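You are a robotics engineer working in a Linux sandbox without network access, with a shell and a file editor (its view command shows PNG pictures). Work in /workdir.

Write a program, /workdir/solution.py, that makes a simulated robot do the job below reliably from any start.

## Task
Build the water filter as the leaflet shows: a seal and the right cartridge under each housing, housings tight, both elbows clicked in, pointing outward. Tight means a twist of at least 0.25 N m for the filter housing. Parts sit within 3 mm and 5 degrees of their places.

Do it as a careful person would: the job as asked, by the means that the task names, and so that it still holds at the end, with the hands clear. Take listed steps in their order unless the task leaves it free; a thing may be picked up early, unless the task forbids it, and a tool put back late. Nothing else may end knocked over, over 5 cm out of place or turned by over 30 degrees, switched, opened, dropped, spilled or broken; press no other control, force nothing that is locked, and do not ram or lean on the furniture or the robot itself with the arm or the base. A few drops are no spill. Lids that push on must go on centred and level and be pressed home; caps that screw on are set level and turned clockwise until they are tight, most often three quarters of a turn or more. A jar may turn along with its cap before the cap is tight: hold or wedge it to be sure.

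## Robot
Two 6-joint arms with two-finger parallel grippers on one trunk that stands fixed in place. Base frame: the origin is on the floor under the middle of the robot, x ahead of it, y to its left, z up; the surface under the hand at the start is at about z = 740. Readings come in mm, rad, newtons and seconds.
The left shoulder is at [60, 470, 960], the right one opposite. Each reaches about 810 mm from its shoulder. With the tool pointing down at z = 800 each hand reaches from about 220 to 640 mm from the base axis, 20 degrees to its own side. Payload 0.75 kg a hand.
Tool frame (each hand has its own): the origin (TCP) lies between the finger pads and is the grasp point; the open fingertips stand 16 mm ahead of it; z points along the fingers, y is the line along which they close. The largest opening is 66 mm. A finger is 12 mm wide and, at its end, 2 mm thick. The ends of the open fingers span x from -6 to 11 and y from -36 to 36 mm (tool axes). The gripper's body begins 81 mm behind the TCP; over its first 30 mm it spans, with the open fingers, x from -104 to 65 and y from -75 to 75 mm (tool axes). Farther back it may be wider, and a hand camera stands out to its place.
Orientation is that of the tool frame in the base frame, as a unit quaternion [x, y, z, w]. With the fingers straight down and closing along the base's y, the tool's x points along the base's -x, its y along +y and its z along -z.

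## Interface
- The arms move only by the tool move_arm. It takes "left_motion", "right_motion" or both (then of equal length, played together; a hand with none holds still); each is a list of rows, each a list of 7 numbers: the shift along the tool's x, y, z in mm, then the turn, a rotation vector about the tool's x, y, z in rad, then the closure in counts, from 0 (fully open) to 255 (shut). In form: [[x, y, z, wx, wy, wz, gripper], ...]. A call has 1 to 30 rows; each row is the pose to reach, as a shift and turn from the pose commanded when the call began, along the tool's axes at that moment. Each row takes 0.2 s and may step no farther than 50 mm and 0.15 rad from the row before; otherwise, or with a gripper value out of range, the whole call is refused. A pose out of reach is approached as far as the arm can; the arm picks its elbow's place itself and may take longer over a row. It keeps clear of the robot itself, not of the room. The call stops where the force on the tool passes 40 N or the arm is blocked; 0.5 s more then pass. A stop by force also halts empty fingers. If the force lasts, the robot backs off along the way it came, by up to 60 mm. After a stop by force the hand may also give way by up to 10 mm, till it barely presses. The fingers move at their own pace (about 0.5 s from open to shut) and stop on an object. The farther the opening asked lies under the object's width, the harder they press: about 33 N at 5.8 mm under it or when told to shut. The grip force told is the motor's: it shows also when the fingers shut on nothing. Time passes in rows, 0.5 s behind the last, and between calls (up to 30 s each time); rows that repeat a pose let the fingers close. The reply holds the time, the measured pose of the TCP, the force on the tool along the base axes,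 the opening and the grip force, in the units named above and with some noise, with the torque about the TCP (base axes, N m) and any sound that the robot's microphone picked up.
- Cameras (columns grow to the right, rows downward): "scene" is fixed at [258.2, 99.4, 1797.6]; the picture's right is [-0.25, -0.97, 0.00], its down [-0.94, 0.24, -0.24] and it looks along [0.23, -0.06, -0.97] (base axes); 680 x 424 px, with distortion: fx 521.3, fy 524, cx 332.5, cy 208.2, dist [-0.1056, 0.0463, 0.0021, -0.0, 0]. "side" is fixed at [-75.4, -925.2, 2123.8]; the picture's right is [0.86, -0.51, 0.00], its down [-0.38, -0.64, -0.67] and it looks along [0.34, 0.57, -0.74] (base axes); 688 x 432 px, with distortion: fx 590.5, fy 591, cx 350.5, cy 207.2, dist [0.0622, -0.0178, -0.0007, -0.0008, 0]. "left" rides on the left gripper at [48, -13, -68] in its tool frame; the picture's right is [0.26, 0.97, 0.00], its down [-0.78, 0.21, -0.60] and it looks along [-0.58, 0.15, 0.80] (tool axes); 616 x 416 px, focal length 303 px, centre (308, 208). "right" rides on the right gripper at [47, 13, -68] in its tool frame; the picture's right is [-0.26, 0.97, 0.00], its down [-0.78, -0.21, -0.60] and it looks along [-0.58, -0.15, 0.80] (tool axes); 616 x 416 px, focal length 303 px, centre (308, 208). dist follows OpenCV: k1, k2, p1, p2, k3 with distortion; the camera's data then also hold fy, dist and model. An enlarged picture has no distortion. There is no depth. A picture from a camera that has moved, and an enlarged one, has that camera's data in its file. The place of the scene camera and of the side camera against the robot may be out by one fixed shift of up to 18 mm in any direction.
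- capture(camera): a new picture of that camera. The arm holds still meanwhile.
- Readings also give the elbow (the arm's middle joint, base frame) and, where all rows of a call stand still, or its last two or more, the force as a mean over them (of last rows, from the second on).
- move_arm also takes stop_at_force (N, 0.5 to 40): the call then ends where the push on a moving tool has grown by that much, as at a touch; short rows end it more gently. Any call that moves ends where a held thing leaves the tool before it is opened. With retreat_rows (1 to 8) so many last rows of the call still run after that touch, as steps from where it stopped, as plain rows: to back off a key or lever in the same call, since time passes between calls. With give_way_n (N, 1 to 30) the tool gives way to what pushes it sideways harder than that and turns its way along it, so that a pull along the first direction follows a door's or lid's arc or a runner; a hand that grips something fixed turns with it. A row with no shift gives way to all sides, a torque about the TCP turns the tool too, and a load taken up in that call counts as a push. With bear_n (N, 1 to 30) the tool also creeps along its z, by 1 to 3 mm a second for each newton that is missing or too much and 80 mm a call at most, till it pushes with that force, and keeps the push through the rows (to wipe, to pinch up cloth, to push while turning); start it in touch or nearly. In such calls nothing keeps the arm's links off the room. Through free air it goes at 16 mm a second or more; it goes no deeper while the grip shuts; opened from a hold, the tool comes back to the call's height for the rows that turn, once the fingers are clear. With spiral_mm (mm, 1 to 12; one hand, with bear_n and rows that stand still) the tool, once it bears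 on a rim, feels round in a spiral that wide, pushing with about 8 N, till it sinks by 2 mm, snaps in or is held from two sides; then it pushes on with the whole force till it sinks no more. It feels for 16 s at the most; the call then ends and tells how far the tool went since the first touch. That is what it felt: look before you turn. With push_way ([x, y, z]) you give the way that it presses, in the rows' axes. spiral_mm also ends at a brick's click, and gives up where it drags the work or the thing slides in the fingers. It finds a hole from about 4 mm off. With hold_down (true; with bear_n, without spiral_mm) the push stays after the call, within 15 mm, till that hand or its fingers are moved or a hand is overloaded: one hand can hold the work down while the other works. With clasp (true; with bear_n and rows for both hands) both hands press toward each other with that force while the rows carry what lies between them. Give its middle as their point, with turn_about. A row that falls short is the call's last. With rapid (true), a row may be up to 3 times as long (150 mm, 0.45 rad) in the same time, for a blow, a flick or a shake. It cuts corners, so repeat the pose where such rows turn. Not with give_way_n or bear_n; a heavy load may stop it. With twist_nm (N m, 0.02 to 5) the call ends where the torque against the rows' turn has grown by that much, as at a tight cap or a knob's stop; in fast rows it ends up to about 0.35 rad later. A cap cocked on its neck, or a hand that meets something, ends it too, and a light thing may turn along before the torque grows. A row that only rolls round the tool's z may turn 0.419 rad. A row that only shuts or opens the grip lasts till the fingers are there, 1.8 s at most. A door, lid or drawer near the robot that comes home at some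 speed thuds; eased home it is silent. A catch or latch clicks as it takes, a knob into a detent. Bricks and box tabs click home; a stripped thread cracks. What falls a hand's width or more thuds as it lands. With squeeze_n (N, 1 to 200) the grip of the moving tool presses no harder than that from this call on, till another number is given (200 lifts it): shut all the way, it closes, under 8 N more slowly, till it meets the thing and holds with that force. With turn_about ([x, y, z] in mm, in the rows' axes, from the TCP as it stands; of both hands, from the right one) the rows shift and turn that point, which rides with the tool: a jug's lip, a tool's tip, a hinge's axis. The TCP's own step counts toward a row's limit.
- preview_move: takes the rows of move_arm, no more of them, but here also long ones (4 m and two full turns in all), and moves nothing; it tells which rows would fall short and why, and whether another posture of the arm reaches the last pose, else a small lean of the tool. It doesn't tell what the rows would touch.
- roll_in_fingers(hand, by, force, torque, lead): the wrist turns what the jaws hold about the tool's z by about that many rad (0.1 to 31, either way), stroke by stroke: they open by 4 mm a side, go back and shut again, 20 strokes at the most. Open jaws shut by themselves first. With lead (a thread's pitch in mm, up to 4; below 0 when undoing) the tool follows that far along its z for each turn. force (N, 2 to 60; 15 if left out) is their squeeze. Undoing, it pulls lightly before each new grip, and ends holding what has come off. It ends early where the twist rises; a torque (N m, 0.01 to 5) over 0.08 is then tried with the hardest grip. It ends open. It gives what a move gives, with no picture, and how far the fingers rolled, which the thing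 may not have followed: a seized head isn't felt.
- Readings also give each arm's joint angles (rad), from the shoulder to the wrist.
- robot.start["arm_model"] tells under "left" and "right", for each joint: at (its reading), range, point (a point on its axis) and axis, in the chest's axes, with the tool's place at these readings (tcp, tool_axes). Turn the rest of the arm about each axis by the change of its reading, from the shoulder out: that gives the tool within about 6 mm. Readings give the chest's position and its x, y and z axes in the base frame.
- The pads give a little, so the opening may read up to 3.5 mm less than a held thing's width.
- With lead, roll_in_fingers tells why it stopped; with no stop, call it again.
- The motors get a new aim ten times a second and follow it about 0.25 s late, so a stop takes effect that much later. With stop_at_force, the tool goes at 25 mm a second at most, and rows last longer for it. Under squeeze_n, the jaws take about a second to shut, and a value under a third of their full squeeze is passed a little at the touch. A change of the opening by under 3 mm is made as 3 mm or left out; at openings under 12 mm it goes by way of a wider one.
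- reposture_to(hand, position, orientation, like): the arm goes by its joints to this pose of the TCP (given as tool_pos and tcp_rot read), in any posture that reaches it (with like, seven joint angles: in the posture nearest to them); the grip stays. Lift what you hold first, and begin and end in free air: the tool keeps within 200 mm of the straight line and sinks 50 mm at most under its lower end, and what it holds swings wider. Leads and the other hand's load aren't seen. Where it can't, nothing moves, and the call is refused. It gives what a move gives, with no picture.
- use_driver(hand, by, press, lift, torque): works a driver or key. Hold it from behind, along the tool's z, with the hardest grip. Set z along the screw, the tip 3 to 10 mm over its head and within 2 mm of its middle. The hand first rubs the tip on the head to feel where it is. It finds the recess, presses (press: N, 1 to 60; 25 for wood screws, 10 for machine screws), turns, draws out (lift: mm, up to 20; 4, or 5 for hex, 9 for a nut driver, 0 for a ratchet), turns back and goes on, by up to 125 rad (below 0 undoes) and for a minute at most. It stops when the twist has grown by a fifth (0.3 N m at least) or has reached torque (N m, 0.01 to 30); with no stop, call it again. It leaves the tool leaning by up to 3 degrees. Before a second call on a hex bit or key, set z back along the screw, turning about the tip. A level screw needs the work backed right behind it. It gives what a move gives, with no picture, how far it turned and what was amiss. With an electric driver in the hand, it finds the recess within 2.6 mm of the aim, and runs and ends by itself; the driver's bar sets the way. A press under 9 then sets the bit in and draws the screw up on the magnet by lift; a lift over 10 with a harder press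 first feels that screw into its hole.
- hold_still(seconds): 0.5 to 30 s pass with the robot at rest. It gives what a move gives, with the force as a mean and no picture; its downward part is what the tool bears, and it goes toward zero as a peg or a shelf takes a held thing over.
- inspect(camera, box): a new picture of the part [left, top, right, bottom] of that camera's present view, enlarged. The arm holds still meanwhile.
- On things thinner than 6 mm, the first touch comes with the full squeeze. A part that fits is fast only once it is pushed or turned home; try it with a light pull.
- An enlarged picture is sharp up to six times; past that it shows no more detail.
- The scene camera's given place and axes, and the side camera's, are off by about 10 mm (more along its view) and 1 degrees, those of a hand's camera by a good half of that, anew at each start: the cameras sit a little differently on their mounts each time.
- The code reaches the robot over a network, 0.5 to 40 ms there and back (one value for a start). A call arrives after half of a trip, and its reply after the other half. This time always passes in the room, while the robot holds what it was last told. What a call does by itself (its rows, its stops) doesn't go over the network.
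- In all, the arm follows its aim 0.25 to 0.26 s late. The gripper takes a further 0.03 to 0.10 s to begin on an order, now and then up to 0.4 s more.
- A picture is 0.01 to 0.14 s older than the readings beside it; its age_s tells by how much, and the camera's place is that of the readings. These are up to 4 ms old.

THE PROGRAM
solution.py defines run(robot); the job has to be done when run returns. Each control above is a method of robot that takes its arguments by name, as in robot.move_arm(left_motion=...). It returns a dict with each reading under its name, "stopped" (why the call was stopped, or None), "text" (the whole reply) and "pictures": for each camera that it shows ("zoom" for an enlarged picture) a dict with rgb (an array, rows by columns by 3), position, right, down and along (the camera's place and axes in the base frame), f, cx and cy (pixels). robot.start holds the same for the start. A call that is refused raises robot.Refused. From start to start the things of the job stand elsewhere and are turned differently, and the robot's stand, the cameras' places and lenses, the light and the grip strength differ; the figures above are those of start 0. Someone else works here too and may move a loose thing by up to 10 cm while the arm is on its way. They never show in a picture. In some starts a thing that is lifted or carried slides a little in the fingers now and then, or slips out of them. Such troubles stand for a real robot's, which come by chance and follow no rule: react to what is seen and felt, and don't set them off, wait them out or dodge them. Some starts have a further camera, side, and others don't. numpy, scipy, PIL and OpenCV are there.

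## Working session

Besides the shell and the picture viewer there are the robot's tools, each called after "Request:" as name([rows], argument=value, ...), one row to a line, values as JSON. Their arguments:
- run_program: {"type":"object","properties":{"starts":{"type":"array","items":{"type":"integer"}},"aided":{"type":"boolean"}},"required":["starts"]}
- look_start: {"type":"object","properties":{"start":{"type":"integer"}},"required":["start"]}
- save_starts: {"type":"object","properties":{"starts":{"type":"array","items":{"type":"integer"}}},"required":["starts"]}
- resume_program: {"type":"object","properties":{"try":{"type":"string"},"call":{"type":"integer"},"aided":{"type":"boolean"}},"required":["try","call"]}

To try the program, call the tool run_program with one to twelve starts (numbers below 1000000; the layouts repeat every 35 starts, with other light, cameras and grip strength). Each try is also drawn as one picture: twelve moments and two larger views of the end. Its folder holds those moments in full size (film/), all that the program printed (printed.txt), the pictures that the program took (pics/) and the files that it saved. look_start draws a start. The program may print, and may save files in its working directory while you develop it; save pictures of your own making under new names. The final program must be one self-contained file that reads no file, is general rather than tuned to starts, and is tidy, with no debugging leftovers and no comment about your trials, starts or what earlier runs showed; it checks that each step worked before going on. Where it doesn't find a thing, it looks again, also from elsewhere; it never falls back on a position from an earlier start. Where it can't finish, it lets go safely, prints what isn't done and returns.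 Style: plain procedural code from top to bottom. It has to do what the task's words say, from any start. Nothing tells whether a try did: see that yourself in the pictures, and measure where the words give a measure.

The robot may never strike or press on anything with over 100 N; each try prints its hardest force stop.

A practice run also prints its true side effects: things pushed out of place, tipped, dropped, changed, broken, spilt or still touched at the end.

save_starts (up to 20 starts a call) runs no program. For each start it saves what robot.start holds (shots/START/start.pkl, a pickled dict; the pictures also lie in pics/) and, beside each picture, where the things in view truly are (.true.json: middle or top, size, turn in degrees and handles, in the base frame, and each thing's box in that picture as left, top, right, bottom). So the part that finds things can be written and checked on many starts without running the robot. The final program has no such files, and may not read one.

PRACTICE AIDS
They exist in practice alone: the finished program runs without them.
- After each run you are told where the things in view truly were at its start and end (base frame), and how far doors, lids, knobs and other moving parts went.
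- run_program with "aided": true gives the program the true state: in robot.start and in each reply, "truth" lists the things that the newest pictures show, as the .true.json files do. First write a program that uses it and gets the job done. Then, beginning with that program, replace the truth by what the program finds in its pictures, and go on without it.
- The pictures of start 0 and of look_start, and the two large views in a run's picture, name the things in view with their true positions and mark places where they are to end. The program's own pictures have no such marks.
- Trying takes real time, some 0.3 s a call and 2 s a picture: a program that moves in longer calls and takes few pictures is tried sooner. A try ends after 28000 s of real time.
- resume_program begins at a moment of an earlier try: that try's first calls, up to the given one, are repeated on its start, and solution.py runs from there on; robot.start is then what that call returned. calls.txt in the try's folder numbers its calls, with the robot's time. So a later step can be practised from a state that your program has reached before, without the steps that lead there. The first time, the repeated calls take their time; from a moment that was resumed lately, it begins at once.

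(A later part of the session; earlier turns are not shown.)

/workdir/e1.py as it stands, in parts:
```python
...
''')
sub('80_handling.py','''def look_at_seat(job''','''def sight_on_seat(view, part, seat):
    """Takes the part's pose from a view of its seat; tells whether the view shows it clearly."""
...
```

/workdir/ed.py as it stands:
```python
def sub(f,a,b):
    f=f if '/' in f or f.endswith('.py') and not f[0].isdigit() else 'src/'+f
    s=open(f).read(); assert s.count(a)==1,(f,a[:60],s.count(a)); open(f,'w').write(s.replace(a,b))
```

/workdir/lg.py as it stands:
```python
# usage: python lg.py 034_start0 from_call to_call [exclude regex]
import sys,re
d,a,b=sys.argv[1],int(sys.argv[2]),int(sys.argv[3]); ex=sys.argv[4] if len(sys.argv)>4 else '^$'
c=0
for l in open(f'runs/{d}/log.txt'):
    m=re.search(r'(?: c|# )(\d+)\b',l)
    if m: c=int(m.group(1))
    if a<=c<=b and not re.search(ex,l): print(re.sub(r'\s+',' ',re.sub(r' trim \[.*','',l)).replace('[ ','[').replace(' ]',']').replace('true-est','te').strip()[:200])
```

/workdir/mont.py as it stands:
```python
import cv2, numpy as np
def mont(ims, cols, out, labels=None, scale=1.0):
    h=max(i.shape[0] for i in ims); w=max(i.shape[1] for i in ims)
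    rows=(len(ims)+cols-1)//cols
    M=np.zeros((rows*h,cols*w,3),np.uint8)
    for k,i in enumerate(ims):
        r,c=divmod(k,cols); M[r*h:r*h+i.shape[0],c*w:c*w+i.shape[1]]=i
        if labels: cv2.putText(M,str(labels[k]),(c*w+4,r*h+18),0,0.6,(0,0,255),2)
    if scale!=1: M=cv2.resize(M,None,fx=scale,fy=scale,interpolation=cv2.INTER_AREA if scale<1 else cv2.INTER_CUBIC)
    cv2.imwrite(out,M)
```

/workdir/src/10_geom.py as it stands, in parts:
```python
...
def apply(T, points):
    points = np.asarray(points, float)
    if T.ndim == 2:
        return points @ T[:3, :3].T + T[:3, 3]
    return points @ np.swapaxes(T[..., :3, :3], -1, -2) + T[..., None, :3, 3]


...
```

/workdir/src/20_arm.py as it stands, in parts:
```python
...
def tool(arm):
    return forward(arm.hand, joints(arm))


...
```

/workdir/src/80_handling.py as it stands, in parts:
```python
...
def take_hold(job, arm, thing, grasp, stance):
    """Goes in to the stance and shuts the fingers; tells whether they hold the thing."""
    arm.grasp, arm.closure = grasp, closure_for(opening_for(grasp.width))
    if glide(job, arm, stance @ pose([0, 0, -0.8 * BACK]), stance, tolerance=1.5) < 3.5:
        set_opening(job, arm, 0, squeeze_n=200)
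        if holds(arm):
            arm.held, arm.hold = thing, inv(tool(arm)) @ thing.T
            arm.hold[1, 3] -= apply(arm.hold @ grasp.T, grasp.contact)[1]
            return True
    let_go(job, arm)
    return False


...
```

```bash
cd /workdir
python rep.py 035 | cut -c1-1300
```

```text
035_start2 |seal-inl@43 via |seal-inl2@71 fit4:0.18 fit5:0.27 fit6:0.24 fit7:0.25 FASTEN100 |seal-inl3@105 fit8:0.12 fit9:0.11 PICK107 |seal-inl4@112 SET_DOWN127 SET_DOWN127 SET_DOWN127 SET_DOWN127 SET_DOWN127 put_aside130 GONE seal [530. 236. 819.] |seal-mid@135 |seal-out@164 |seal-inl5@193 |soft-out@227 |carb-mid@262 LOWER289 |sedi-inl@315 |hous-out@355 via fit35:0.16 fit36:0.23 PICK357 |hous-out2@362 via |hous-out3@391 n0.81 |hous-mid@487 n0.90 |hous-inl@578 [620 left hand out of reach, approached as far as arm can: row 5 (row 5: jo] n0.75 |redE-inl@678 via |redE-inl2@707 |blueE-out@809 CLICK_IN866 FASTEN866 |blueE-out2@871 CLICK_IN871 FASTEN871 NOPLAN |blueE-out3@875 CLICK_IN875 FASTEN875 NOPLAN |blueE-out4@879 CLICK_IN879 FASTEN879 NOPLAN |blueE-out5@883 CLICK_IN883 FASTEN883 NOPLAN |blueE-out6@887 CLICK_IN887 FASTEN887 NOPLAN |blueE-out7@891 CLICK_IN891 FASTEN891 NOPLAN |blueE-out8@895 CLICK_IN895 FASTEN895 NOPLAN |blueE-out9@899 CLICK_IN899 FASTEN899 NOPLAN |blueE-out10@903 CLICK_IN903 FASTEN903 NOPLAN |blueE-out11@907 CLICK_IN907 FASTEN907 NOPLAN |blueE-out12@911 CLICK_IN911 FASTEN911 NOPLAN |END c915 t1545 real 2112 waited 1896 cpu 136
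035_start4 |seal-inl@46 |seal-mid@75 |seal-out@104 |soft-out@133 |carb-mid@169 |sedi-inl@210 |hous-out@245 via fit23:0.52 fit25:0.42 fit26:0.50 |hous-out2@274 n0.67 n0.82 |hous-mid@378 fit33:0.54 fit34:0.54 n0.97 |hous-inl@485 via fit39:0.17 fit40:0.18 PICK487 |hous-inl2@492 via fit41:0.23 fit42:0.10 PICK494 |hous-inl3@499 via fit45:0.53 fit46:0.52 |hous-inl4@531 n0.84 |redE-inl@628 via |redE-inl2@656 |blueE-out@767 PICK785 GONE board [ 567. -380. 739.] GONE blue elbow [ 512. -474. 755.] |blueE-out2@790 LOWER807 |END c864 t1521 real 1979 waited 1785 cpu 108
035_start9 |seal-inl@44 via |seal-inl2@72 SET_DOWN83 SET_DOWN83 put_aside94 GONE seal [296. 90. 742.] |seal-inl3@99 fit5:0.11 fit6:0.29 fit7:0.22 |seal-mid@133 |seal-out@162 |soft-out@191 |carb-mid@231 |sedi-inl@271 fit27:0.21 fit28:0.34 fit29:0.43 FASTEN310 |sedi-inl2@316 via fit30:0.41 fit31:0.44 PICK318 |sedi-inl3@323 PICK336 |sedi-inl4@341 fit34:0.47 PICK343 |sedi-inl5@348 via fit36:0.49 fit37:0.51 PICK350 |sedi-inl6@355 |hous-out@362 fit39:0.51 fit40:0.44 n0.65 n0.73 |hous-mid@465 n0.16 n0.78 |hous-inl@575 n0.69 n0.60 |redE-inl@682 via |redE-inl2@711 |blueE-out@802 PICK812 |blueE-out2@817 PICK829 |blueE-out3@834 via PICK842 |blueE-out4@847 PICK859 |blueE-out5@864 via PICK876 |blueE-out6@881 via PICK890 |blueE-out7@895 PICK907 |blueE-out8@912 via PICK924 |blueE-out9@929 via PICK941 |blueE-out10@946 via PICK958 |blueE-out11@963 PICK975 |blueE-out12@980 via PICK992 |END c997 t1708 real 2227 waited 2021 cpu 129
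035_start23 |seal-inl@45 via |seal-inl2@71 fit4:0.08 fit5:0.18 fit6:0.17 fit7:0.17 FASTEN100 |seal-inl3@103 fit8:0.39 |seal-mid@130 |seal-out@162 FASTEN186 |seal-out2@189 |soft-out@194 [206 (left hand): held thing left tool ] TRAVELFAIL SET_DOWN206 put_aside209 |soft-out2@212 |carb-mid@245 |sedi-inl@282 |hous-out@315 NOPLAN n0.75 |hous-mid@420 n0.82 |hous-inl@525 n0.68 n0.89 |redE-inl@624 via |redE-inl2@650 |blueE-out@757 via PICK759 |blueE-out2@762 via PICK764 |blueE-out3@767 via fit61:0.45 fit62:0.53 PICK769 |blueE-out4@772 via fit63:0.44 PICK774 |blueE-out5@777 via PICK779 |blueE-out6@782 via fit66:0.44 PICK784 |blueE-out7@787 via fit68:0.42 PICK789 |blueE-out8@792 via fit70:0.27 PICK810 GONE blue elbow [ 713. -367. 751.] MISSING:blue elbow |blueE-out9@813 fit72:0.27 fit73:0.23 fit74:0.24 look_around823 MISSING:blue elbow |blueE-out10@825 fit75:0.28 fit76:0.23 fit77:0.25 look_around835 MISSING:blue elbow |blueE-out11@837 fit78:0.24 fit79:0.22 fit80:0.24 look_around847 MISSING:blue elbow |blueE-out12@849 fit81:0.27 fit82:0.24 fit83:0.28 look_around859 MISSING:blue elbow |END c861 t1641 real 2092 waited 1874 cpu 134
035_start25 |seal-inl@44 |seal-mid@73 |seal-out@102 SET_DOWN115 SET_DOWN115 SET_DOWN115 SET_DOWN115 SET_DOWN115 put_aside118 GONE seal [ 543. -476. 796.] |seal-out2@123 |soft-out@153 via |soft-out2@182 LOWER205 |carb-mid@231 LOWER255 LOWER272 |sedi-inl@299 |hous-out@340 via fit32:0.40 fit33:0.35 PICK342 |hous-out2@347 via fit34:0.52 |hous-out3@375 n0.77 |hous-mid@470 n0.73 |hous-inl@570 LOWER590 n0.73 |redE-inl@766 via |redE-inl2@795 LOWER826 CLICK_IN879 FASTEN879 |redE-inl3@884 CLICK_IN884 FASTEN884 NOPLAN |redE-inl4@888 CLICK_IN888 FASTEN888 NOPLAN |blueE-out@892 via |blueE-out2@921 |redE-inl5@1010 CLICK_IN1010 FASTEN1010 NOPLAN |redE-inl6@1014 CLICK_IN1014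 FASTEN1014 NOPLAN |redE-inl7@1018 CLICK_IN1018 FASTEN1018 NOPLAN |redE-inl8@1022 CLICK_IN1022 FASTEN1022 NOPLAN |redE-inl9@1026 CLICK_IN1026 FASTEN1026 NOPLAN |redE-inl10@1030 CLICK_IN1030 FASTEN1030 NOPLAN |redE-inl11@1034 CLICK_IN1034 FASTEN1034 NOPLAN |redE-inl12@1038 CLICK_IN1038 FASTEN1038 NOPLAN |END c1042 t1708 real 2299 waited 2078 cpu 133
035_start33 |seal-inl@41 SET_DOWN57 put_aside68 GONE seal [ 247. -120. 743.] |seal-inl2@74 SET_DOWN85 put_aside96 GONE seal [ 247. -120. 743.] |seal-inl3@101 fit4:0.28 fit5:0.31 fit6:0.22 fit7:0.30 FASTEN130 |seal-inl4@135 fit8:0.42 PICK137 GONE seal [482. 72. 781.] |seal-mid@142 fit10:0.26 PICK144 |seal-mid2@149 |seal-out@178 [195 (left hand): held thing left tool ] TRAVELFAIL SET_DOWN195 put_aside198 MISSING:seal |seal-out2@203 fit18:0.01 fit19:0.22 fit20:0.20 fit21:0.23 FASTEN233 MISSING:seal,seal |seal-out3@238 fit22:0.20 fit23:0.26 fit24:0.20 look_around246 MISSING:seal,seal |seal-out4@250 fit25:0.20 fit26:0.26 fit27:0.21 look_around258 MISSING:seal,seal |seal-inl5@262 fit28:0.21 fit29:0.21 fit30:0.20 look_around270 MISSING:seal,seal |seal-inl6@274 fit31:0.19 fit32:0.21 fit33:0.19 look_around282 MISSING:seal,seal |seal-inl7@286 fit34:0.21 fit35:0.21 fit36:0.21 look_around294 MISSING:seal,seal |seal-inl8@298 fit37:0.20 fit38:0.20 fit39:0.19 look_around306 MISSING:seal,seal |seal-out5@310 fit40:0.19 fit41:0.23 fit42:0.18 look_around318 MISSING:seal,seal |seal-out6@322 fit43:0.20 fit44:0.20 fit45:0.19 look_around330 MISSING:seal,seal |seal-out7@334 fit46:0.21 fit47:0.20 fit48:0.20 look_around342 MISSING:seal,seal |seal-out8@346 fit49:0.19 fit50:0.21 fit51:0.19 look_around354 MI
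```

```bash
cd /workdir && python lg.py 035_start2 43 130 | cut -c1-175; echo; python lg.py 035_start33 41 130 | cut -c1-175
```

```text
ATTEMPT seal at the inlet end try 1 c43 t130 real 242 waited 118
plan c43 seal [521. -153. 759.] lean 0 right tilt 10 w 4.0 roll False cost 14.7 to [307. 60. 740.] final False
fit1 c45 look_at share 0.93 n 119 moved [0. -0.9 0.6] [0. 0.1 0.] lean 0.1 | te [-3.4 0.2 -0.1] tilt 0 yaw -95.0
glide c52 short 0.2 [-0.4 -1.1 -0.2 0. 0.1 0.] F [-4.8 -1.9 2.6]
shut c53 -> 3.7 32.9
pick c54 True
glide c62 short 3.1 [-1. -1.3 -3.1 -0.4 0.2 -0.1] F [2.4 4.9 7.4]
lower c62 True
set_down c62 True
fit2 c66 look_at share 0.99 n 127 moved [-0.8 1.8 0.4] [-0. 0. 0.] lean 0.1 | te [-2.7 -0.3 -0.4] tilt 0 yaw 16.0
ATTEMPT seal at the inlet end try 2 c71 t172 real 299 waited 173
plan c71 seal [308. 63. 742.] lean 0 left tilt 0 w 4.0 roll False cost 4.6 to [482. 185. 794.] final True
fit3 c73 look_at share 1.00 n 128 moved [-0.1 -0.5 0.4] [0. 0. 0.] lean 0.0 | te [-2.6 0.2 -0.4] tilt 0 yaw 16.0
glide c80 short 0.1 [0.2 -0.4 -0.1 -0.1 -0.1 -0.] F [-4.8 10.2 4.5]
shut c81 -> 3.1 33.5
pick c82 True
fit4 c84 look_at_load share 0.18 n 10 moved [-0.3 0.4 1.7] [0.1 0.4 -0.] lean 0.4 | te [27.3 42. -2.3] tilt 0 yaw 41.0
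glide c90 short -0.3 [0.4 0.2 0.3 -0. 0. 0.1] F [1.2 -0.3 3.4]
lower c90 True
set_down c90 True
look_out c94 left True [-128. 20. 154.]
fit5 c95 fit_at_seat share 0.27 n 27 moved [0.9 -0.6 6.6] [-0.1 0.1 0.] lean 0.2 | te [26.7 45.5 -5.6] tilt 6 yaw 43.0
look_out c96 left True [-73. 105. 154.]
fit6 c97 fit_at_seat share 0.24 n 23 moved [0.9 -0.6 6.2] [1. 0.1 -0.3] lean 1.0 | te [26.7 45.5 -5.2] tilt 6 yaw 43.0
look_out c99 right True [-107. -76. 152.]
fit7 c100 fit_at_seat share 0.25 n 22 moved [1.1 0.3 5.8] [-1.1 1.2 0.4] lean 1.6 | te [26.5 44.6 -4.8] tilt 6 yaw 43.0
fasten c100 False
search2 c105 [('seal', ([523.0, 231.0, 746.0], 0.74))]
ATTEMPT seal at the inlet end try 3 c105 t224 real 367 waited 238
plan c105 seal [523. 231. 746.] lean 0 left tilt 0 w 4.0 roll False cost 4.2 to [482. 185. 794.] final True
fit8 c107 look_at share 0.12 n 14 moved [-11.4 -15.6 0.2] [-0. 0. -0.] lean 0.0 | te [-2. 14.7 36.6] tilt 6 yaw 43.0
fit9 c107 look_at share 0.11 n 12 moved [-11.1 -11.4 0.4] [-1.6 -1.1 0.] lean 1.9 | te [-2.4 10.5 36.3] tilt 6 yaw 43.0
pick c107 False
search3 c112 [('seal', ([513.0, 230.0, 782.0], 0.74))]
ATTEMPT seal at the inlet end try 4 c112 t237 real 383 waited 251
plan c112 seal [513. 230. 782.] lean 0 left tilt 10 w 4.0 roll False cost 1.7 to [482. 185. 794.] final True
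fit10 c114 look_at share 0.64 n 63 moved [-0.8 -0.1 1.1] [-0.1 0.1 0.1] lean 0.1 | te [-2.2 -0.4 0.2] tilt 6 yaw 43.0
fit11 c114 look_at share 0.97 n 99 moved [0.1 -0.6 1.6] [-0.1 5.9 0.] lean 6.0 | te [-3.1 0.1 -0.2] tilt 6 yaw 43.0
glide c125 short -2.2 [-0. -0.5 2.3 -0. -0.1 0.1] F [-1.9 1.2 0.5]
shut c126 -> 3.7 32.9
pick c127 True
set_down c127 False
set_down c127 False
set_down c127 False
set_down c127 False
set_down c127 False
put_aside c130 None
GONE seal [530. 236. 819.]

ATTEMPT seal at the inlet end try 1 c41 t121 real 243 waited 112
plan c41 seal [586. -271. 760.] lean 0 right tilt 40 w 4.0 roll False cost 4.9 to [482. 84. 795.] final True
fit1 c43 look_at share 1.00 n 128 moved [-0.5 -0.2 0.5] [-0.1 0. -0.] lean 0.1 | te [-1.5 1. -0.5] tilt 0 yaw -62.0
glide c55 short 0.5 [-1.1 -0.4 -1.4 -0.2 0.1 0.1] F [-3.6 -0.4 5.4]
shut c56 -> 2.8 33.2
pick c57 True
set_down c57 False
glide c65 short 3.8 [-0.1 0.3 -3.8 -0.2 -0.2 0.1] F [-4.6 -7.2 10.9] STALL clear 19.3
lower c65 True
set_down c65 True
put_aside c68 None
GONE seal [247. -120. 743.]
search2 c74 [('seal', ([252.0, -109.0, 742.0], 0.81))]
ATTEMPT seal at the inlet end try 2 c74 t166 real 310 waited 176
plan c74 seal [252. -109. 742.] lean 0 left tilt 30 w 4.0 roll False cost 6.1 to [482. 84. 795.] final True
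fit2 c76 look_at share 1.00 n 128 moved [0.2 0.8 -0.5] [0.1 -0. -0.] lean 0.1 | te [-2.1 -0.5 0.5] tilt 0 yaw 37.0
glide c83 short 0.1 [-1. 0.4 -0.3 0. 0. -0.] F [-4.8 11.5 3.5]
shut c84 -> 3.4 32.8
pick c85 True
set_down c85 False
glide c93 short 3.5 [0.1 0.1 -3.5 0.1 -0.3 0.] F [-6. 13.3 6.] STALL clear 12.8
lower c93 True
set_down c93 True
put_aside c96 None
GONE seal [247. -120. 743.]
search3 c101 [('seal', ([224.0, -100.0, 742.0], 0.8))]
ATTEMPT seal at the inlet end try 3 c101 t204 real 360 waited 224
plan c101 seal [663. -281. 760.] lean 0 right tilt 40 w 4.0 roll False cost 4.3 to [482. 84. 795.] final True
fit3 c103 look_at share 0.99 n 127 moved [-0.7 -0.5 0.4] [-0.1 -0. 0.] lean 0.1 | te [-1.3 1.8 -0.2] tilt 0 yaw -62.0
glide c110 short 0.4 [-0.1 1. 0. 0. -0.1 0.1] F [-9.8 -2.4 2.6]
shut c111 -> 3.8 33.4
pick c112 True
fit4 c114 look_at_load share 0.28 n 11 moved [-1.2 -3. 2.2] [-1. 0.6 -0.1] lean 1.2 | te [7.3 -0.8 -2.3] tilt 7 yaw -48.0
glide c120 short 0.6 [0. -0.1 -0.6 -0. -0.1 0.] F [-4.4 -4.8 3.]
lower c120 True
set_down c120 True
look_out c124 right True [-33. -124. 153.]
fit5 c125 fit_at_seat share 0.31 n 35 moved [0.4 0.6 7.6] [0.3 -0.4 0.] lean 0.5 | te [2.8 -2.6 0.4] tilt 16 yaw -50.0
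look_out c126 right True [-114. -69. 148.]
fit6 c127 fit_at_seat share 0.22 n 20 moved [0.6 0.7 6.3] [0.5 1.6 0.1] lean 1.7 | te [2.6 -2.8 1.7] tilt 16 yaw -50.0
look_out c129 left True [-95. 89. 150.]
fit7 c130 fit_at_seat share 0.30 n 28 moved [1. -0.3 5.9] [0.8 1.6 -0.] lean 1.8 | te [2.3 -1.8 2.1] tilt 16 yaw -50.0
fasten c130 False
```

```bash
cd /workdir && python - <<'EOF'
import cv2
from mont import mont
fs=['035_start2/fit003','035_start2/fit004','035_start33/fit003','035_start33/fit004','035_start33/fit005','035_start23/fit004']
mont([cv2.imread(f'runs/{f}.jpg') for f in fs],3,'v/m.jpg',fs,0.75)
EOF
python lg.py 035_start23 71 90 | cut -c1-175; python lg.py 035_start9 72 112 | cut -c1-175; python lg.py 035_start25 102 118 | cut -c1-175; python lg.py 035_start33 178 198 | cut -c1-175
```

```text
ATTEMPT seal at the inlet end try 2 c71 t162 real 285 waited 164
plan c71 seal [329. 3. 742.] lean 0 left tilt 0 w 4.0 roll False cost 4.8 to [531. 135. 794.] final True
fit3 c73 look_at share 1.00 n 128 moved [-1.1 0.2 0.1] [0.1 -0. -0.] lean 0.1 | te [-1. -1.1 -0.1] tilt 0 yaw -9.0
glide c80 short -0.4 [0.5 -1.2 0.4 -0.1 -0.2 -0.1] F [-5.6 13.2 5.1]
shut c81 -> 3.9 29.2
pick c82 True
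fit4 c84 look_at_load share 0.08 n 6 moved [-0.3 -0.1 -1.] [-0.1 0.7 -0.] lean 0.4 | te [-12.9 41.2 0.1] tilt 0 yaw 84.0
glide c90 short 2.1 [-0.7 1. -2.1 0. 0. 0.] F [0.3 -1. 3.5]
lower c90 True
set_down c90 True
ATTEMPT seal at the inlet end try 2 c72 t178 real 300 waited 181
plan c72 seal [299. 94. 742.] lean 0 left tilt 0 w 4.0 roll False cost 4.7 to [471. 190. 794.] final True
fit3 c74 look_at share 1.00 n 128 moved [-0.3 0.7 -0.2] [0.1 0. -0.] lean 0.1 | te [8.4 -4.6 0.2] tilt 0 yaw -57.0
glide c81 short 0.3 [-0.1 0.8 -0.3 0.2 0. 0.] F [1.5 -1.9 3.5]
shut c82 -> 4.0 33.0
pick c83 True
set_down c83 False
set_down c83 False
glide c91 short 2.5 [0. 0.4 -2.5 0.2 -0.1 -0.] F [0.6 -1.3 8.2]
lower c91 True
set_down c91 True
put_aside c94 None
GONE seal [296. 90. 742.]
search2 c99 [('seal', ([319.0, 112.0, 742.0], 0.79))]
ATTEMPT seal at the inlet end try 3 c99 t211 real 346 waited 224
plan c99 seal [319. 112. 742.] lean 0 left tilt 0 w 4.0 roll False cost 4.8 to [471. 190. 794.] final True
fit4 c101 look_at share 1.00 n 128 moved [0.3 0.8 -0.2] [0. 0. 0.] lean 0.0 | te [8.3 -4.5 0.2] tilt 0 yaw -57.0
glide c108 short -0.4 [0.2 -0.1 0.4 -0.2 -0.2 0.1] F [1.1 -0.6 2.6]
shut c109 -> 3.7 32.8
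pick c110 True
fit5 c112 look_at_load share 0.11 n 10 moved [-2.9 2.2 -1.5] [-3.2 -4.6 -0.1] lean 5.6 | te [7. -14.2 1.1] tilt 0 yaw -42.0
ATTEMPT seal at the outlet end try 1 c102 t207 real 358 waited 222
plan c102 seal [540. -476. 760.] lean 0 right tilt 0 w 4.0 roll False cost 1.7 to [476. -185. 794.] final True
fit7 c104 look_at share 0.98 n 125 moved [1.2 0.3 0.5] [0. -0. -0.] lean 0.0 | te [3. -0.2 0.] tilt 0 yaw -89.0
glide c113 short -2.6 [-0.2 -0.1 2.6 0. -0.1 -0.2] F [3.1 -1. 1.9]
shut c114 -> 4.2 33.4
pick c115 True
set_down c115 False
set_down c115 False
set_down c115 False
set_down c115 False
set_down c115 False
put_aside c118 None
GONE seal [543. -476. 796.]
ATTEMPT seal at the outlet end try 1 c178 t319 real 511 waited 366
plan c178 seal [487. 76. 786.] lean 14 left tilt 40 w 4.0 roll False cost 7.8 to [482. -86. 795.] final True
fit15 c180 look_at share 0.62 n 80 moved [3.9 6.5 1.9] [0.1 0.1 -1.6] lean 14.3 | te [-5.8 -0.8 2.] tilt 16 yaw -50.0
fit16 c180 look_at share 0.78 n 100 moved [1.9 5.5 3.2] [0.6 1.7 0.1] lean 15.9 | te [-3.7 0.2 0.6] tilt 16 yaw -50.0
glide c192 short 1.9 [0.6 3.3 -1.4 0.3 0.6 0.6] F [7.2 -14. 6.1]
shut c193 -> 2.7 32.6
pick c194 True
# 195 stopped in row 19 (left hand): the held thing left the tool []
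TRAVEL FAILED left [0.89 0.88 0.9 0.33 0.7 -0.52] [0.89 0.94 0.96 0.38 0.6 -0.58]
== state tf195 at call 195
set_down c195 False
put_aside c198 None
```

View /workdir/v/m.jpg

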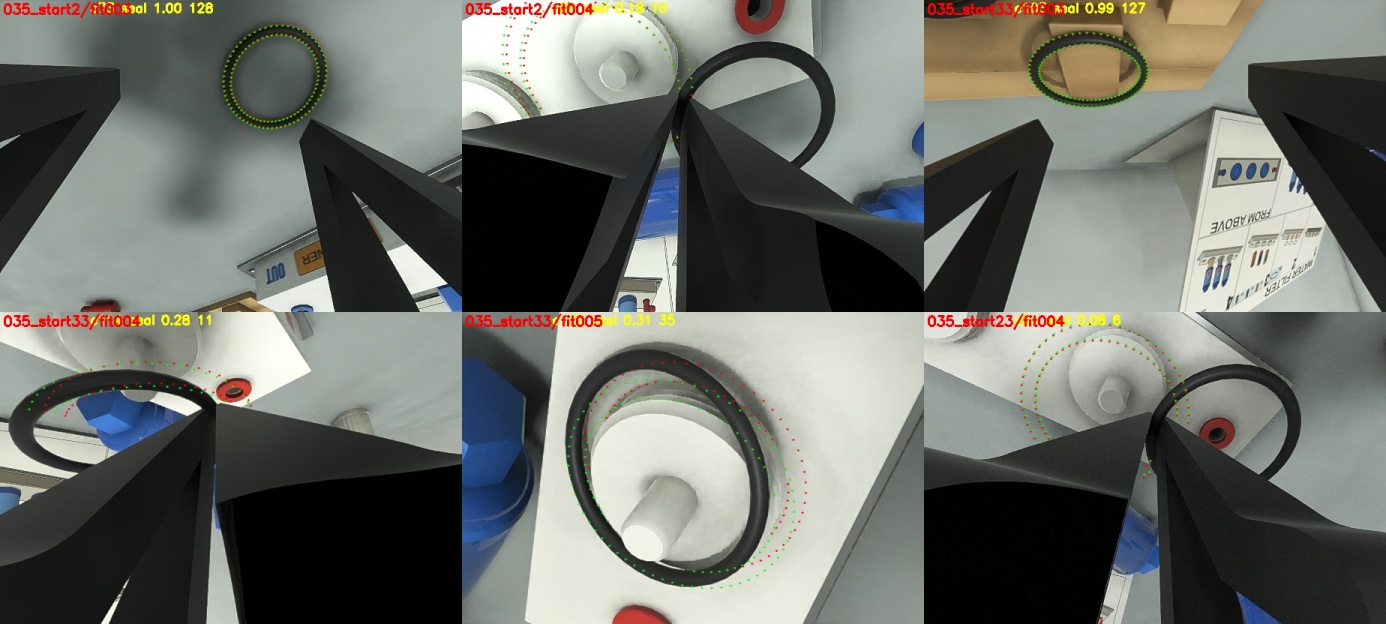

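```bash
cd /workdir && python - <<'EOF'
from ed import sub
sub('80_handling.py','''            arm.hold[1, 3] -= apply(arm.hold @ grasp.T, grasp.contact)[1]
''','''            arm.hold[1, 3] -= apply(inv(tool(arm)) @ stance, grasp.contact)[1]
''')
EOF
python lg.py 035_start9 802 910 | cut -c1-165; python lg.py 035_start23 757 813 'plan c7[6-8]' | cut -c1-165;  python lg.py 035_start4 767 808 | cut -c1-165
```

```text
ATTEMPT blue elbow at the outlet try 1 c802 t1444 real 1924 waited 1753
plan c802 blue elbow [619. -325. 749.] lean 86 right tilt 70 w 34 roll False cost 8.3 to [473. -43. 788.] final True
fit63 c804 look_at share 0.84 n 115 moved [6.2 1.3 1.1] [-3.9 -3.5 5.6] lean 91.7 hd -137.5 | te [4.7 -6.6 0.3] tilt 90 yaw -138.0
glide c809 short 22.7 [0.3 -7.2 -21.8 -0.3 0.8 -0.3] F [0. 0.1 3.1] STALL clear 60.0
pick c812 False
ATTEMPT blue elbow at the outlet try 2 c817 t1467 real 1952 waited 1778
plan c817 blue elbow [625. -323. 750.] lean 92 right tilt 60 w 34 roll False cost 7.7 to [473. -43. 788.] final True
fit64 c819 look_at share 0.83 n 117 moved [0.5 -0.6 -1.1] [-5.6 4.6 -0.3] lean 92.7 hd -138.1 | te [4.1 -6.2 0.9] tilt 90 yaw -138.0
glide c826 short 6.6 [-1.1 -4.1 -5.7 -0.2 0.6 -0.4] F [-0.2 2.4 6.9] STALL clear 24.8
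pick c829 False
ATTEMPT blue elbow at the outlet try 3 c834 t1490 real 1976 waited 1801
plan c834 blue elbow [626. -324. 749.] lean 93 right tilt 90 w 43.7 roll False cost 14.9 to [227. -172. 750.] final False
fit65 c836 look_at share 0.94 n 133 moved [-1.5 0.4 0.7] [1.4 -7.3 1.] lean 96.7 hd -137.9 | te [5.7 -6.6 0.2] tilt 90 yaw -138.0
glide c839 short 34.8 [8.7 4.6 -33.6 -0.1 0.5 -0.2] F [-10.4 -1.2 2.5] STALL clear 60.0
pick c842 False
ATTEMPT blue elbow at the outlet try 4 c847 t1508 real 1998 waited 1819
plan c847 blue elbow [624. -324. 749.] lean 97 right tilt 60 w 34 roll True cost 8.5 to [473. -43. 788.] final True
fit66 c849 look_at share 0.84 n 114 moved [2.3 -2.2 1.3] [0.5 9.9 -0.3] lean 89.6 hd -136.7 | te [3.2 -4.4 -0.8] tilt 90 yaw -138.0
glide c856 short 4.4 [-0.1 -2.6 -3.7 -0.3 0.2 -0.2] F [-0.4 1.5 5.1] STALL clear 23.1
pick c859 False
ATTEMPT blue elbow at the outlet try 5 c864 t1532 real 2024 waited 1843
plan c864 blue elbow [627. -326. 751.] lean 90 right tilt 90 w 43.7 roll False cost 15.3 to [227. -172. 750.] final False
fit67 c866 look_at share 0.82 n 117 moved [-2.2 2.4 -0.3] [1. 0.8 0.3] lean 88.3 hd -136.1 | te [5.3 -6.7 -0.4] tilt 90 yaw -138.0
glide c873 short 5.2 [-3.3 1.3 -6.3 -0.2 0.8 0.4] F [-11.8 -3.3 8.5] STALL clear 58.7
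pick c876 False
ATTEMPT blue elbow at the outlet try 6 c881 t1553 real 2050 waited 1865
plan c881 blue elbow [624. -323. 750.] lean 88 right tilt 90 w 15.7 roll False cost 16.5 to [227. -172. 750.] final False
fit68 c883 look_at share 0.95 n 136 moved [0.2 -0.5 0.3] [0.3 -11.4 1.] lean 96.0 hd -136.6 | te [5.2 -6.2 -0.9] tilt 90 yaw -137.0
glide c887 short 26.5 [6.9 3. -25.4 -0.1 0.3 0.1] F [-9.2 -2.6 2.4] STALL clear 60.0
pick c890 False
ATTEMPT blue elbow at the outlet try 7 c895 t1572 real 2071 waited 1884
plan c895 blue elbow [625. -324. 751.] lean 96 right tilt 70 w 34 roll False cost 10.1 to [473. -43. 788.] final True
fit69 c897 look_at share 0.89 n 125 moved [1.5 -0.2 -1.9] [-0.4 4.9 -1.] lean 92.9 hd -137.0 | te [3.8 -6.1 1.1] tilt 90 yaw -137.0
glide c904 short 5.2 [1.9 -3.2 -4. 0.3 -0.2 -0.2] F [-17.1 -6.8 10.4] STALL clear 59.6
pick c907 False
ATTEMPT blue elbow at the outlet try 1 c757 t1364 real 1775 waited 1619
plan c757 blue elbow [704. -365. 749.] lean 96 right tilt 90 w 43.7 roll False cost 15.3 to [300. -132. 750.] final False
fit59 c759 look_at share 0.75 n 104 moved [8.2 0.6 2.3] [17. 5.7 5.4] lean 114.4 hd 21.3 | te [-9.7 -2.4 2.] tilt 116 yaw 22.0
pick c759 False
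ATTEMPT blue elbow at the outlet try 2 c762 t1374 real 1788 waited 1629
fit60 c764 look_at share 0.89 n 122 moved [-8.1 3.7 0.] [0.2 -0.3 -2.4] lean 90.1 hd 14.8 | te [-1.9 -6.3 6.2] tilt 116 yaw 22.0
pick c764 False
ATTEMPT blue elbow at the outlet try 3 c767 t1387 real 1802 waited 1641
fit61 c769 look_at share 0.45 n 61 moved [3.9 -4.2 0.5] [0.3 1. 8.6] lean 90.7 hd 23.5 | te [-4.7 -2.4 5.7] tilt 116 yaw 22.0
fit62 c769 look_at share 0.53 n 77 moved [8.1 -4.3 2.5] [11.1 5.1 -14.3] lean 101.7 hd 1.3 | te [-11.6 -1.1 2.8] tilt 116 yaw 22.0
pick c769 False
search4 c772 [('blue elbow', ([703.0, -366.0, 749.0], 0.47))]
ATTEMPT blue elbow at the outlet try 4 c772 t1397 real 1821 waited 1651
fit63 c774 look_at share 0.44 n 60 moved [6. 1.2 0.5] [1.5 0.5 5.2] lean 90.6 hd 23.9 | te [-5.1 -2.5 5.9] tilt 116 yaw 22.0
fit64 c774 look_at share 0.71 n 98 moved [9.3 1.7 2.4] [21.5 13.7 -0.4] lean 113.7 hd 21.1 | te [-9.2 -2.6 2.1] tilt 116 yaw 22.0
pick c774 False
ATTEMPT blue elbow at the outlet try 5 c777 t1413 real 1838 waited 1665
fit65 c779 look_at share 0.86 n 119 moved [-7.6 3.6 0.1] [0.2 -0.2 -2.4] lean 90.2 hd 14.6 | te [-1.8 -6.4 6.2] tilt 116 yaw 22.0
pick c779 False
ATTEMPT blue elbow at the outlet try 6 c782 t1426 real 1853 waited 1678
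fit66 c784 look_at share 0.44 n 59 moved [4. -4.5 0.5] [0.1 0.9 8.9] lean 90.5 hd 23.6 | te [-4.7 -2.2 5.7] tilt 116 yaw 22.0
fit67 c784 look_at share 0.79 n 108 moved [6. -4.5 3.3] [21.3 13.8 4.3] lean 114.5 hd 21.5 | te [-7.5 -1.7 1.] tilt 116 yaw 22.0
pick c784 False
ATTEMPT blue elbow at the outlet try 7 c787 t1437 real 1866 waited 1688
fit68 c789 look_at share 0.42 n 55 moved [-0.4 2.5 -0.] [-0. 0.1 6.2] lean 90.0 hd 23.5 | te [-6.4 -4.7 6.3] tilt 116 yaw 22.0
fit69 c789 look_at share 0.66 n 88 moved [2.9 1.6 1.6] [8.9 5.8 -16.5] lean 99.6 hd 1.6 | te [-12.3 -2.7 4.] tilt 116 yaw 22.0
pick c789 False
ATTEMPT blue elbow at the outlet try 8 c792 t1447 real 1879 waited 1698
plan c792 blue elbow [713. -363. 750.] lean 100 right tilt 90 w 43.7 roll False cost 23.1 to [300. -132. 750.] final False
fit70 c794 look_at share 0.27 n 37 moved [3.8 -4.7 0.] [0.2 -0. -12.2] lean 90.2 hd -11.8 | te [-17.3 3. 6.2] tilt 116 yaw 22.0
fit71 c794 look_at share 0.58 n 79 moved [-0.5 -3.9 2.1] [12.4 0. -3.3] lean 102.4 hd -2.3 | te [-12.2 1.6 2.9] tilt 116 yaw 22.0
glide c806 short 2.2 [-2.3 0.4 -4.5 0.1 0.9 -0.] F [2.7 0.3 12.2]
shut c807 -> 32.1 29.0
pick c810 False
GONE blue elbow [713. -367. 751.]
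search5 c813 [('blue elbow', None)]
ATTEMPT blue elbow at the outlet try 9 c813 t1474 real 1915 waited 1726
ATTEMPT blue elbow at the outlet try 1 c767 t1383 real 1796 waited 1615
plan c767 blue elbow [513. -472. 755.] lean 87 right tilt 60 w 34 roll False cost 3.9 to [474. -151. 788.] final True
fit61 c769 look_at share 0.73 n 103 moved [-1.4 -2.4 -0.7] [-3.7 -3.7 0.7] lean 92.2 hd 47.2 | te [9.1 3. 7.4] tilt 90 yaw 48.0
glide c781 short 0.9 [-1.9 -0.8 -1.5 0.1 0.3 -0.7] F [3.5 2.1 4.5]
shut c782 -> 0.0 24.5
pick c785 False
GONE board [567. -380. 739.]
GONE blue elbow [512. -474. 755.]
search5 c790 [('board', ([583.0, -379.0, 739.0], 0.75)), ('blue elbow', ([523.0, -523.0, 748.0], 0.67))]
ATTEMPT blue elbow at the outlet try 2 c790 t1414 real 1840 waited 1649
plan c790 blue elbow [523. -523. 748.] lean 90 right tilt 70 w 34 roll False cost 5.5 to [474. -151. 788.] final True
fit62 c792 look_at share 1.00 n 143 moved [-0.6 -2.4 -0.] [-0.2 0.4 0.8] lean 90.4 hd -50.5 | te [11.5 4.9 0.3] tilt 90 yaw -49.0
glide c801 short 1.1 [-0.3 -1. -0.9 -0.1 0.1 -0.3] F [11.2 0.5 -2.3]
shut c802 -> 33.0 33.6
pick c803 True
look_out c806 left True [-84. 195. 155.]
fit63 c807 look_at_load share 0.66 n 19 moved [1. 0. -1.2] [0.1 -0.6 -0.1] lean 0.7 hd -90.6 | te [6.1 2.9 -0.3] tilt 0 yaw -90.0
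lower c807 False
```

```bash
cd /workdir && wc -l src/*.py && cat build.sh && cat full.py
```

```text
  129 src/10_geom.py
  204 src/20_arm.py
  272 src/30_vision.py
   35 src/35_pictures.py
  178 src/40_things.py
  170 src/50_room.py
  132 src/60_calibration.py
   92 src/65_survey.py
  177 src/70_grasps.py
  272 src/80_handling.py
   94 src/85_housings.py
  114 src/88_elbows.py
  131 src/90_main.py
 2000 total
cat src/*.py > solution.py; python -m py_compile solution.py && awk 'length>120{print FILENAME":"FNR": "length}' src/*.py; wc -l solution.py
import sys; sys.path.insert(0,'/workdir')
import hooks
hooks.install()
def run(robot): hooks.main(robot)
```

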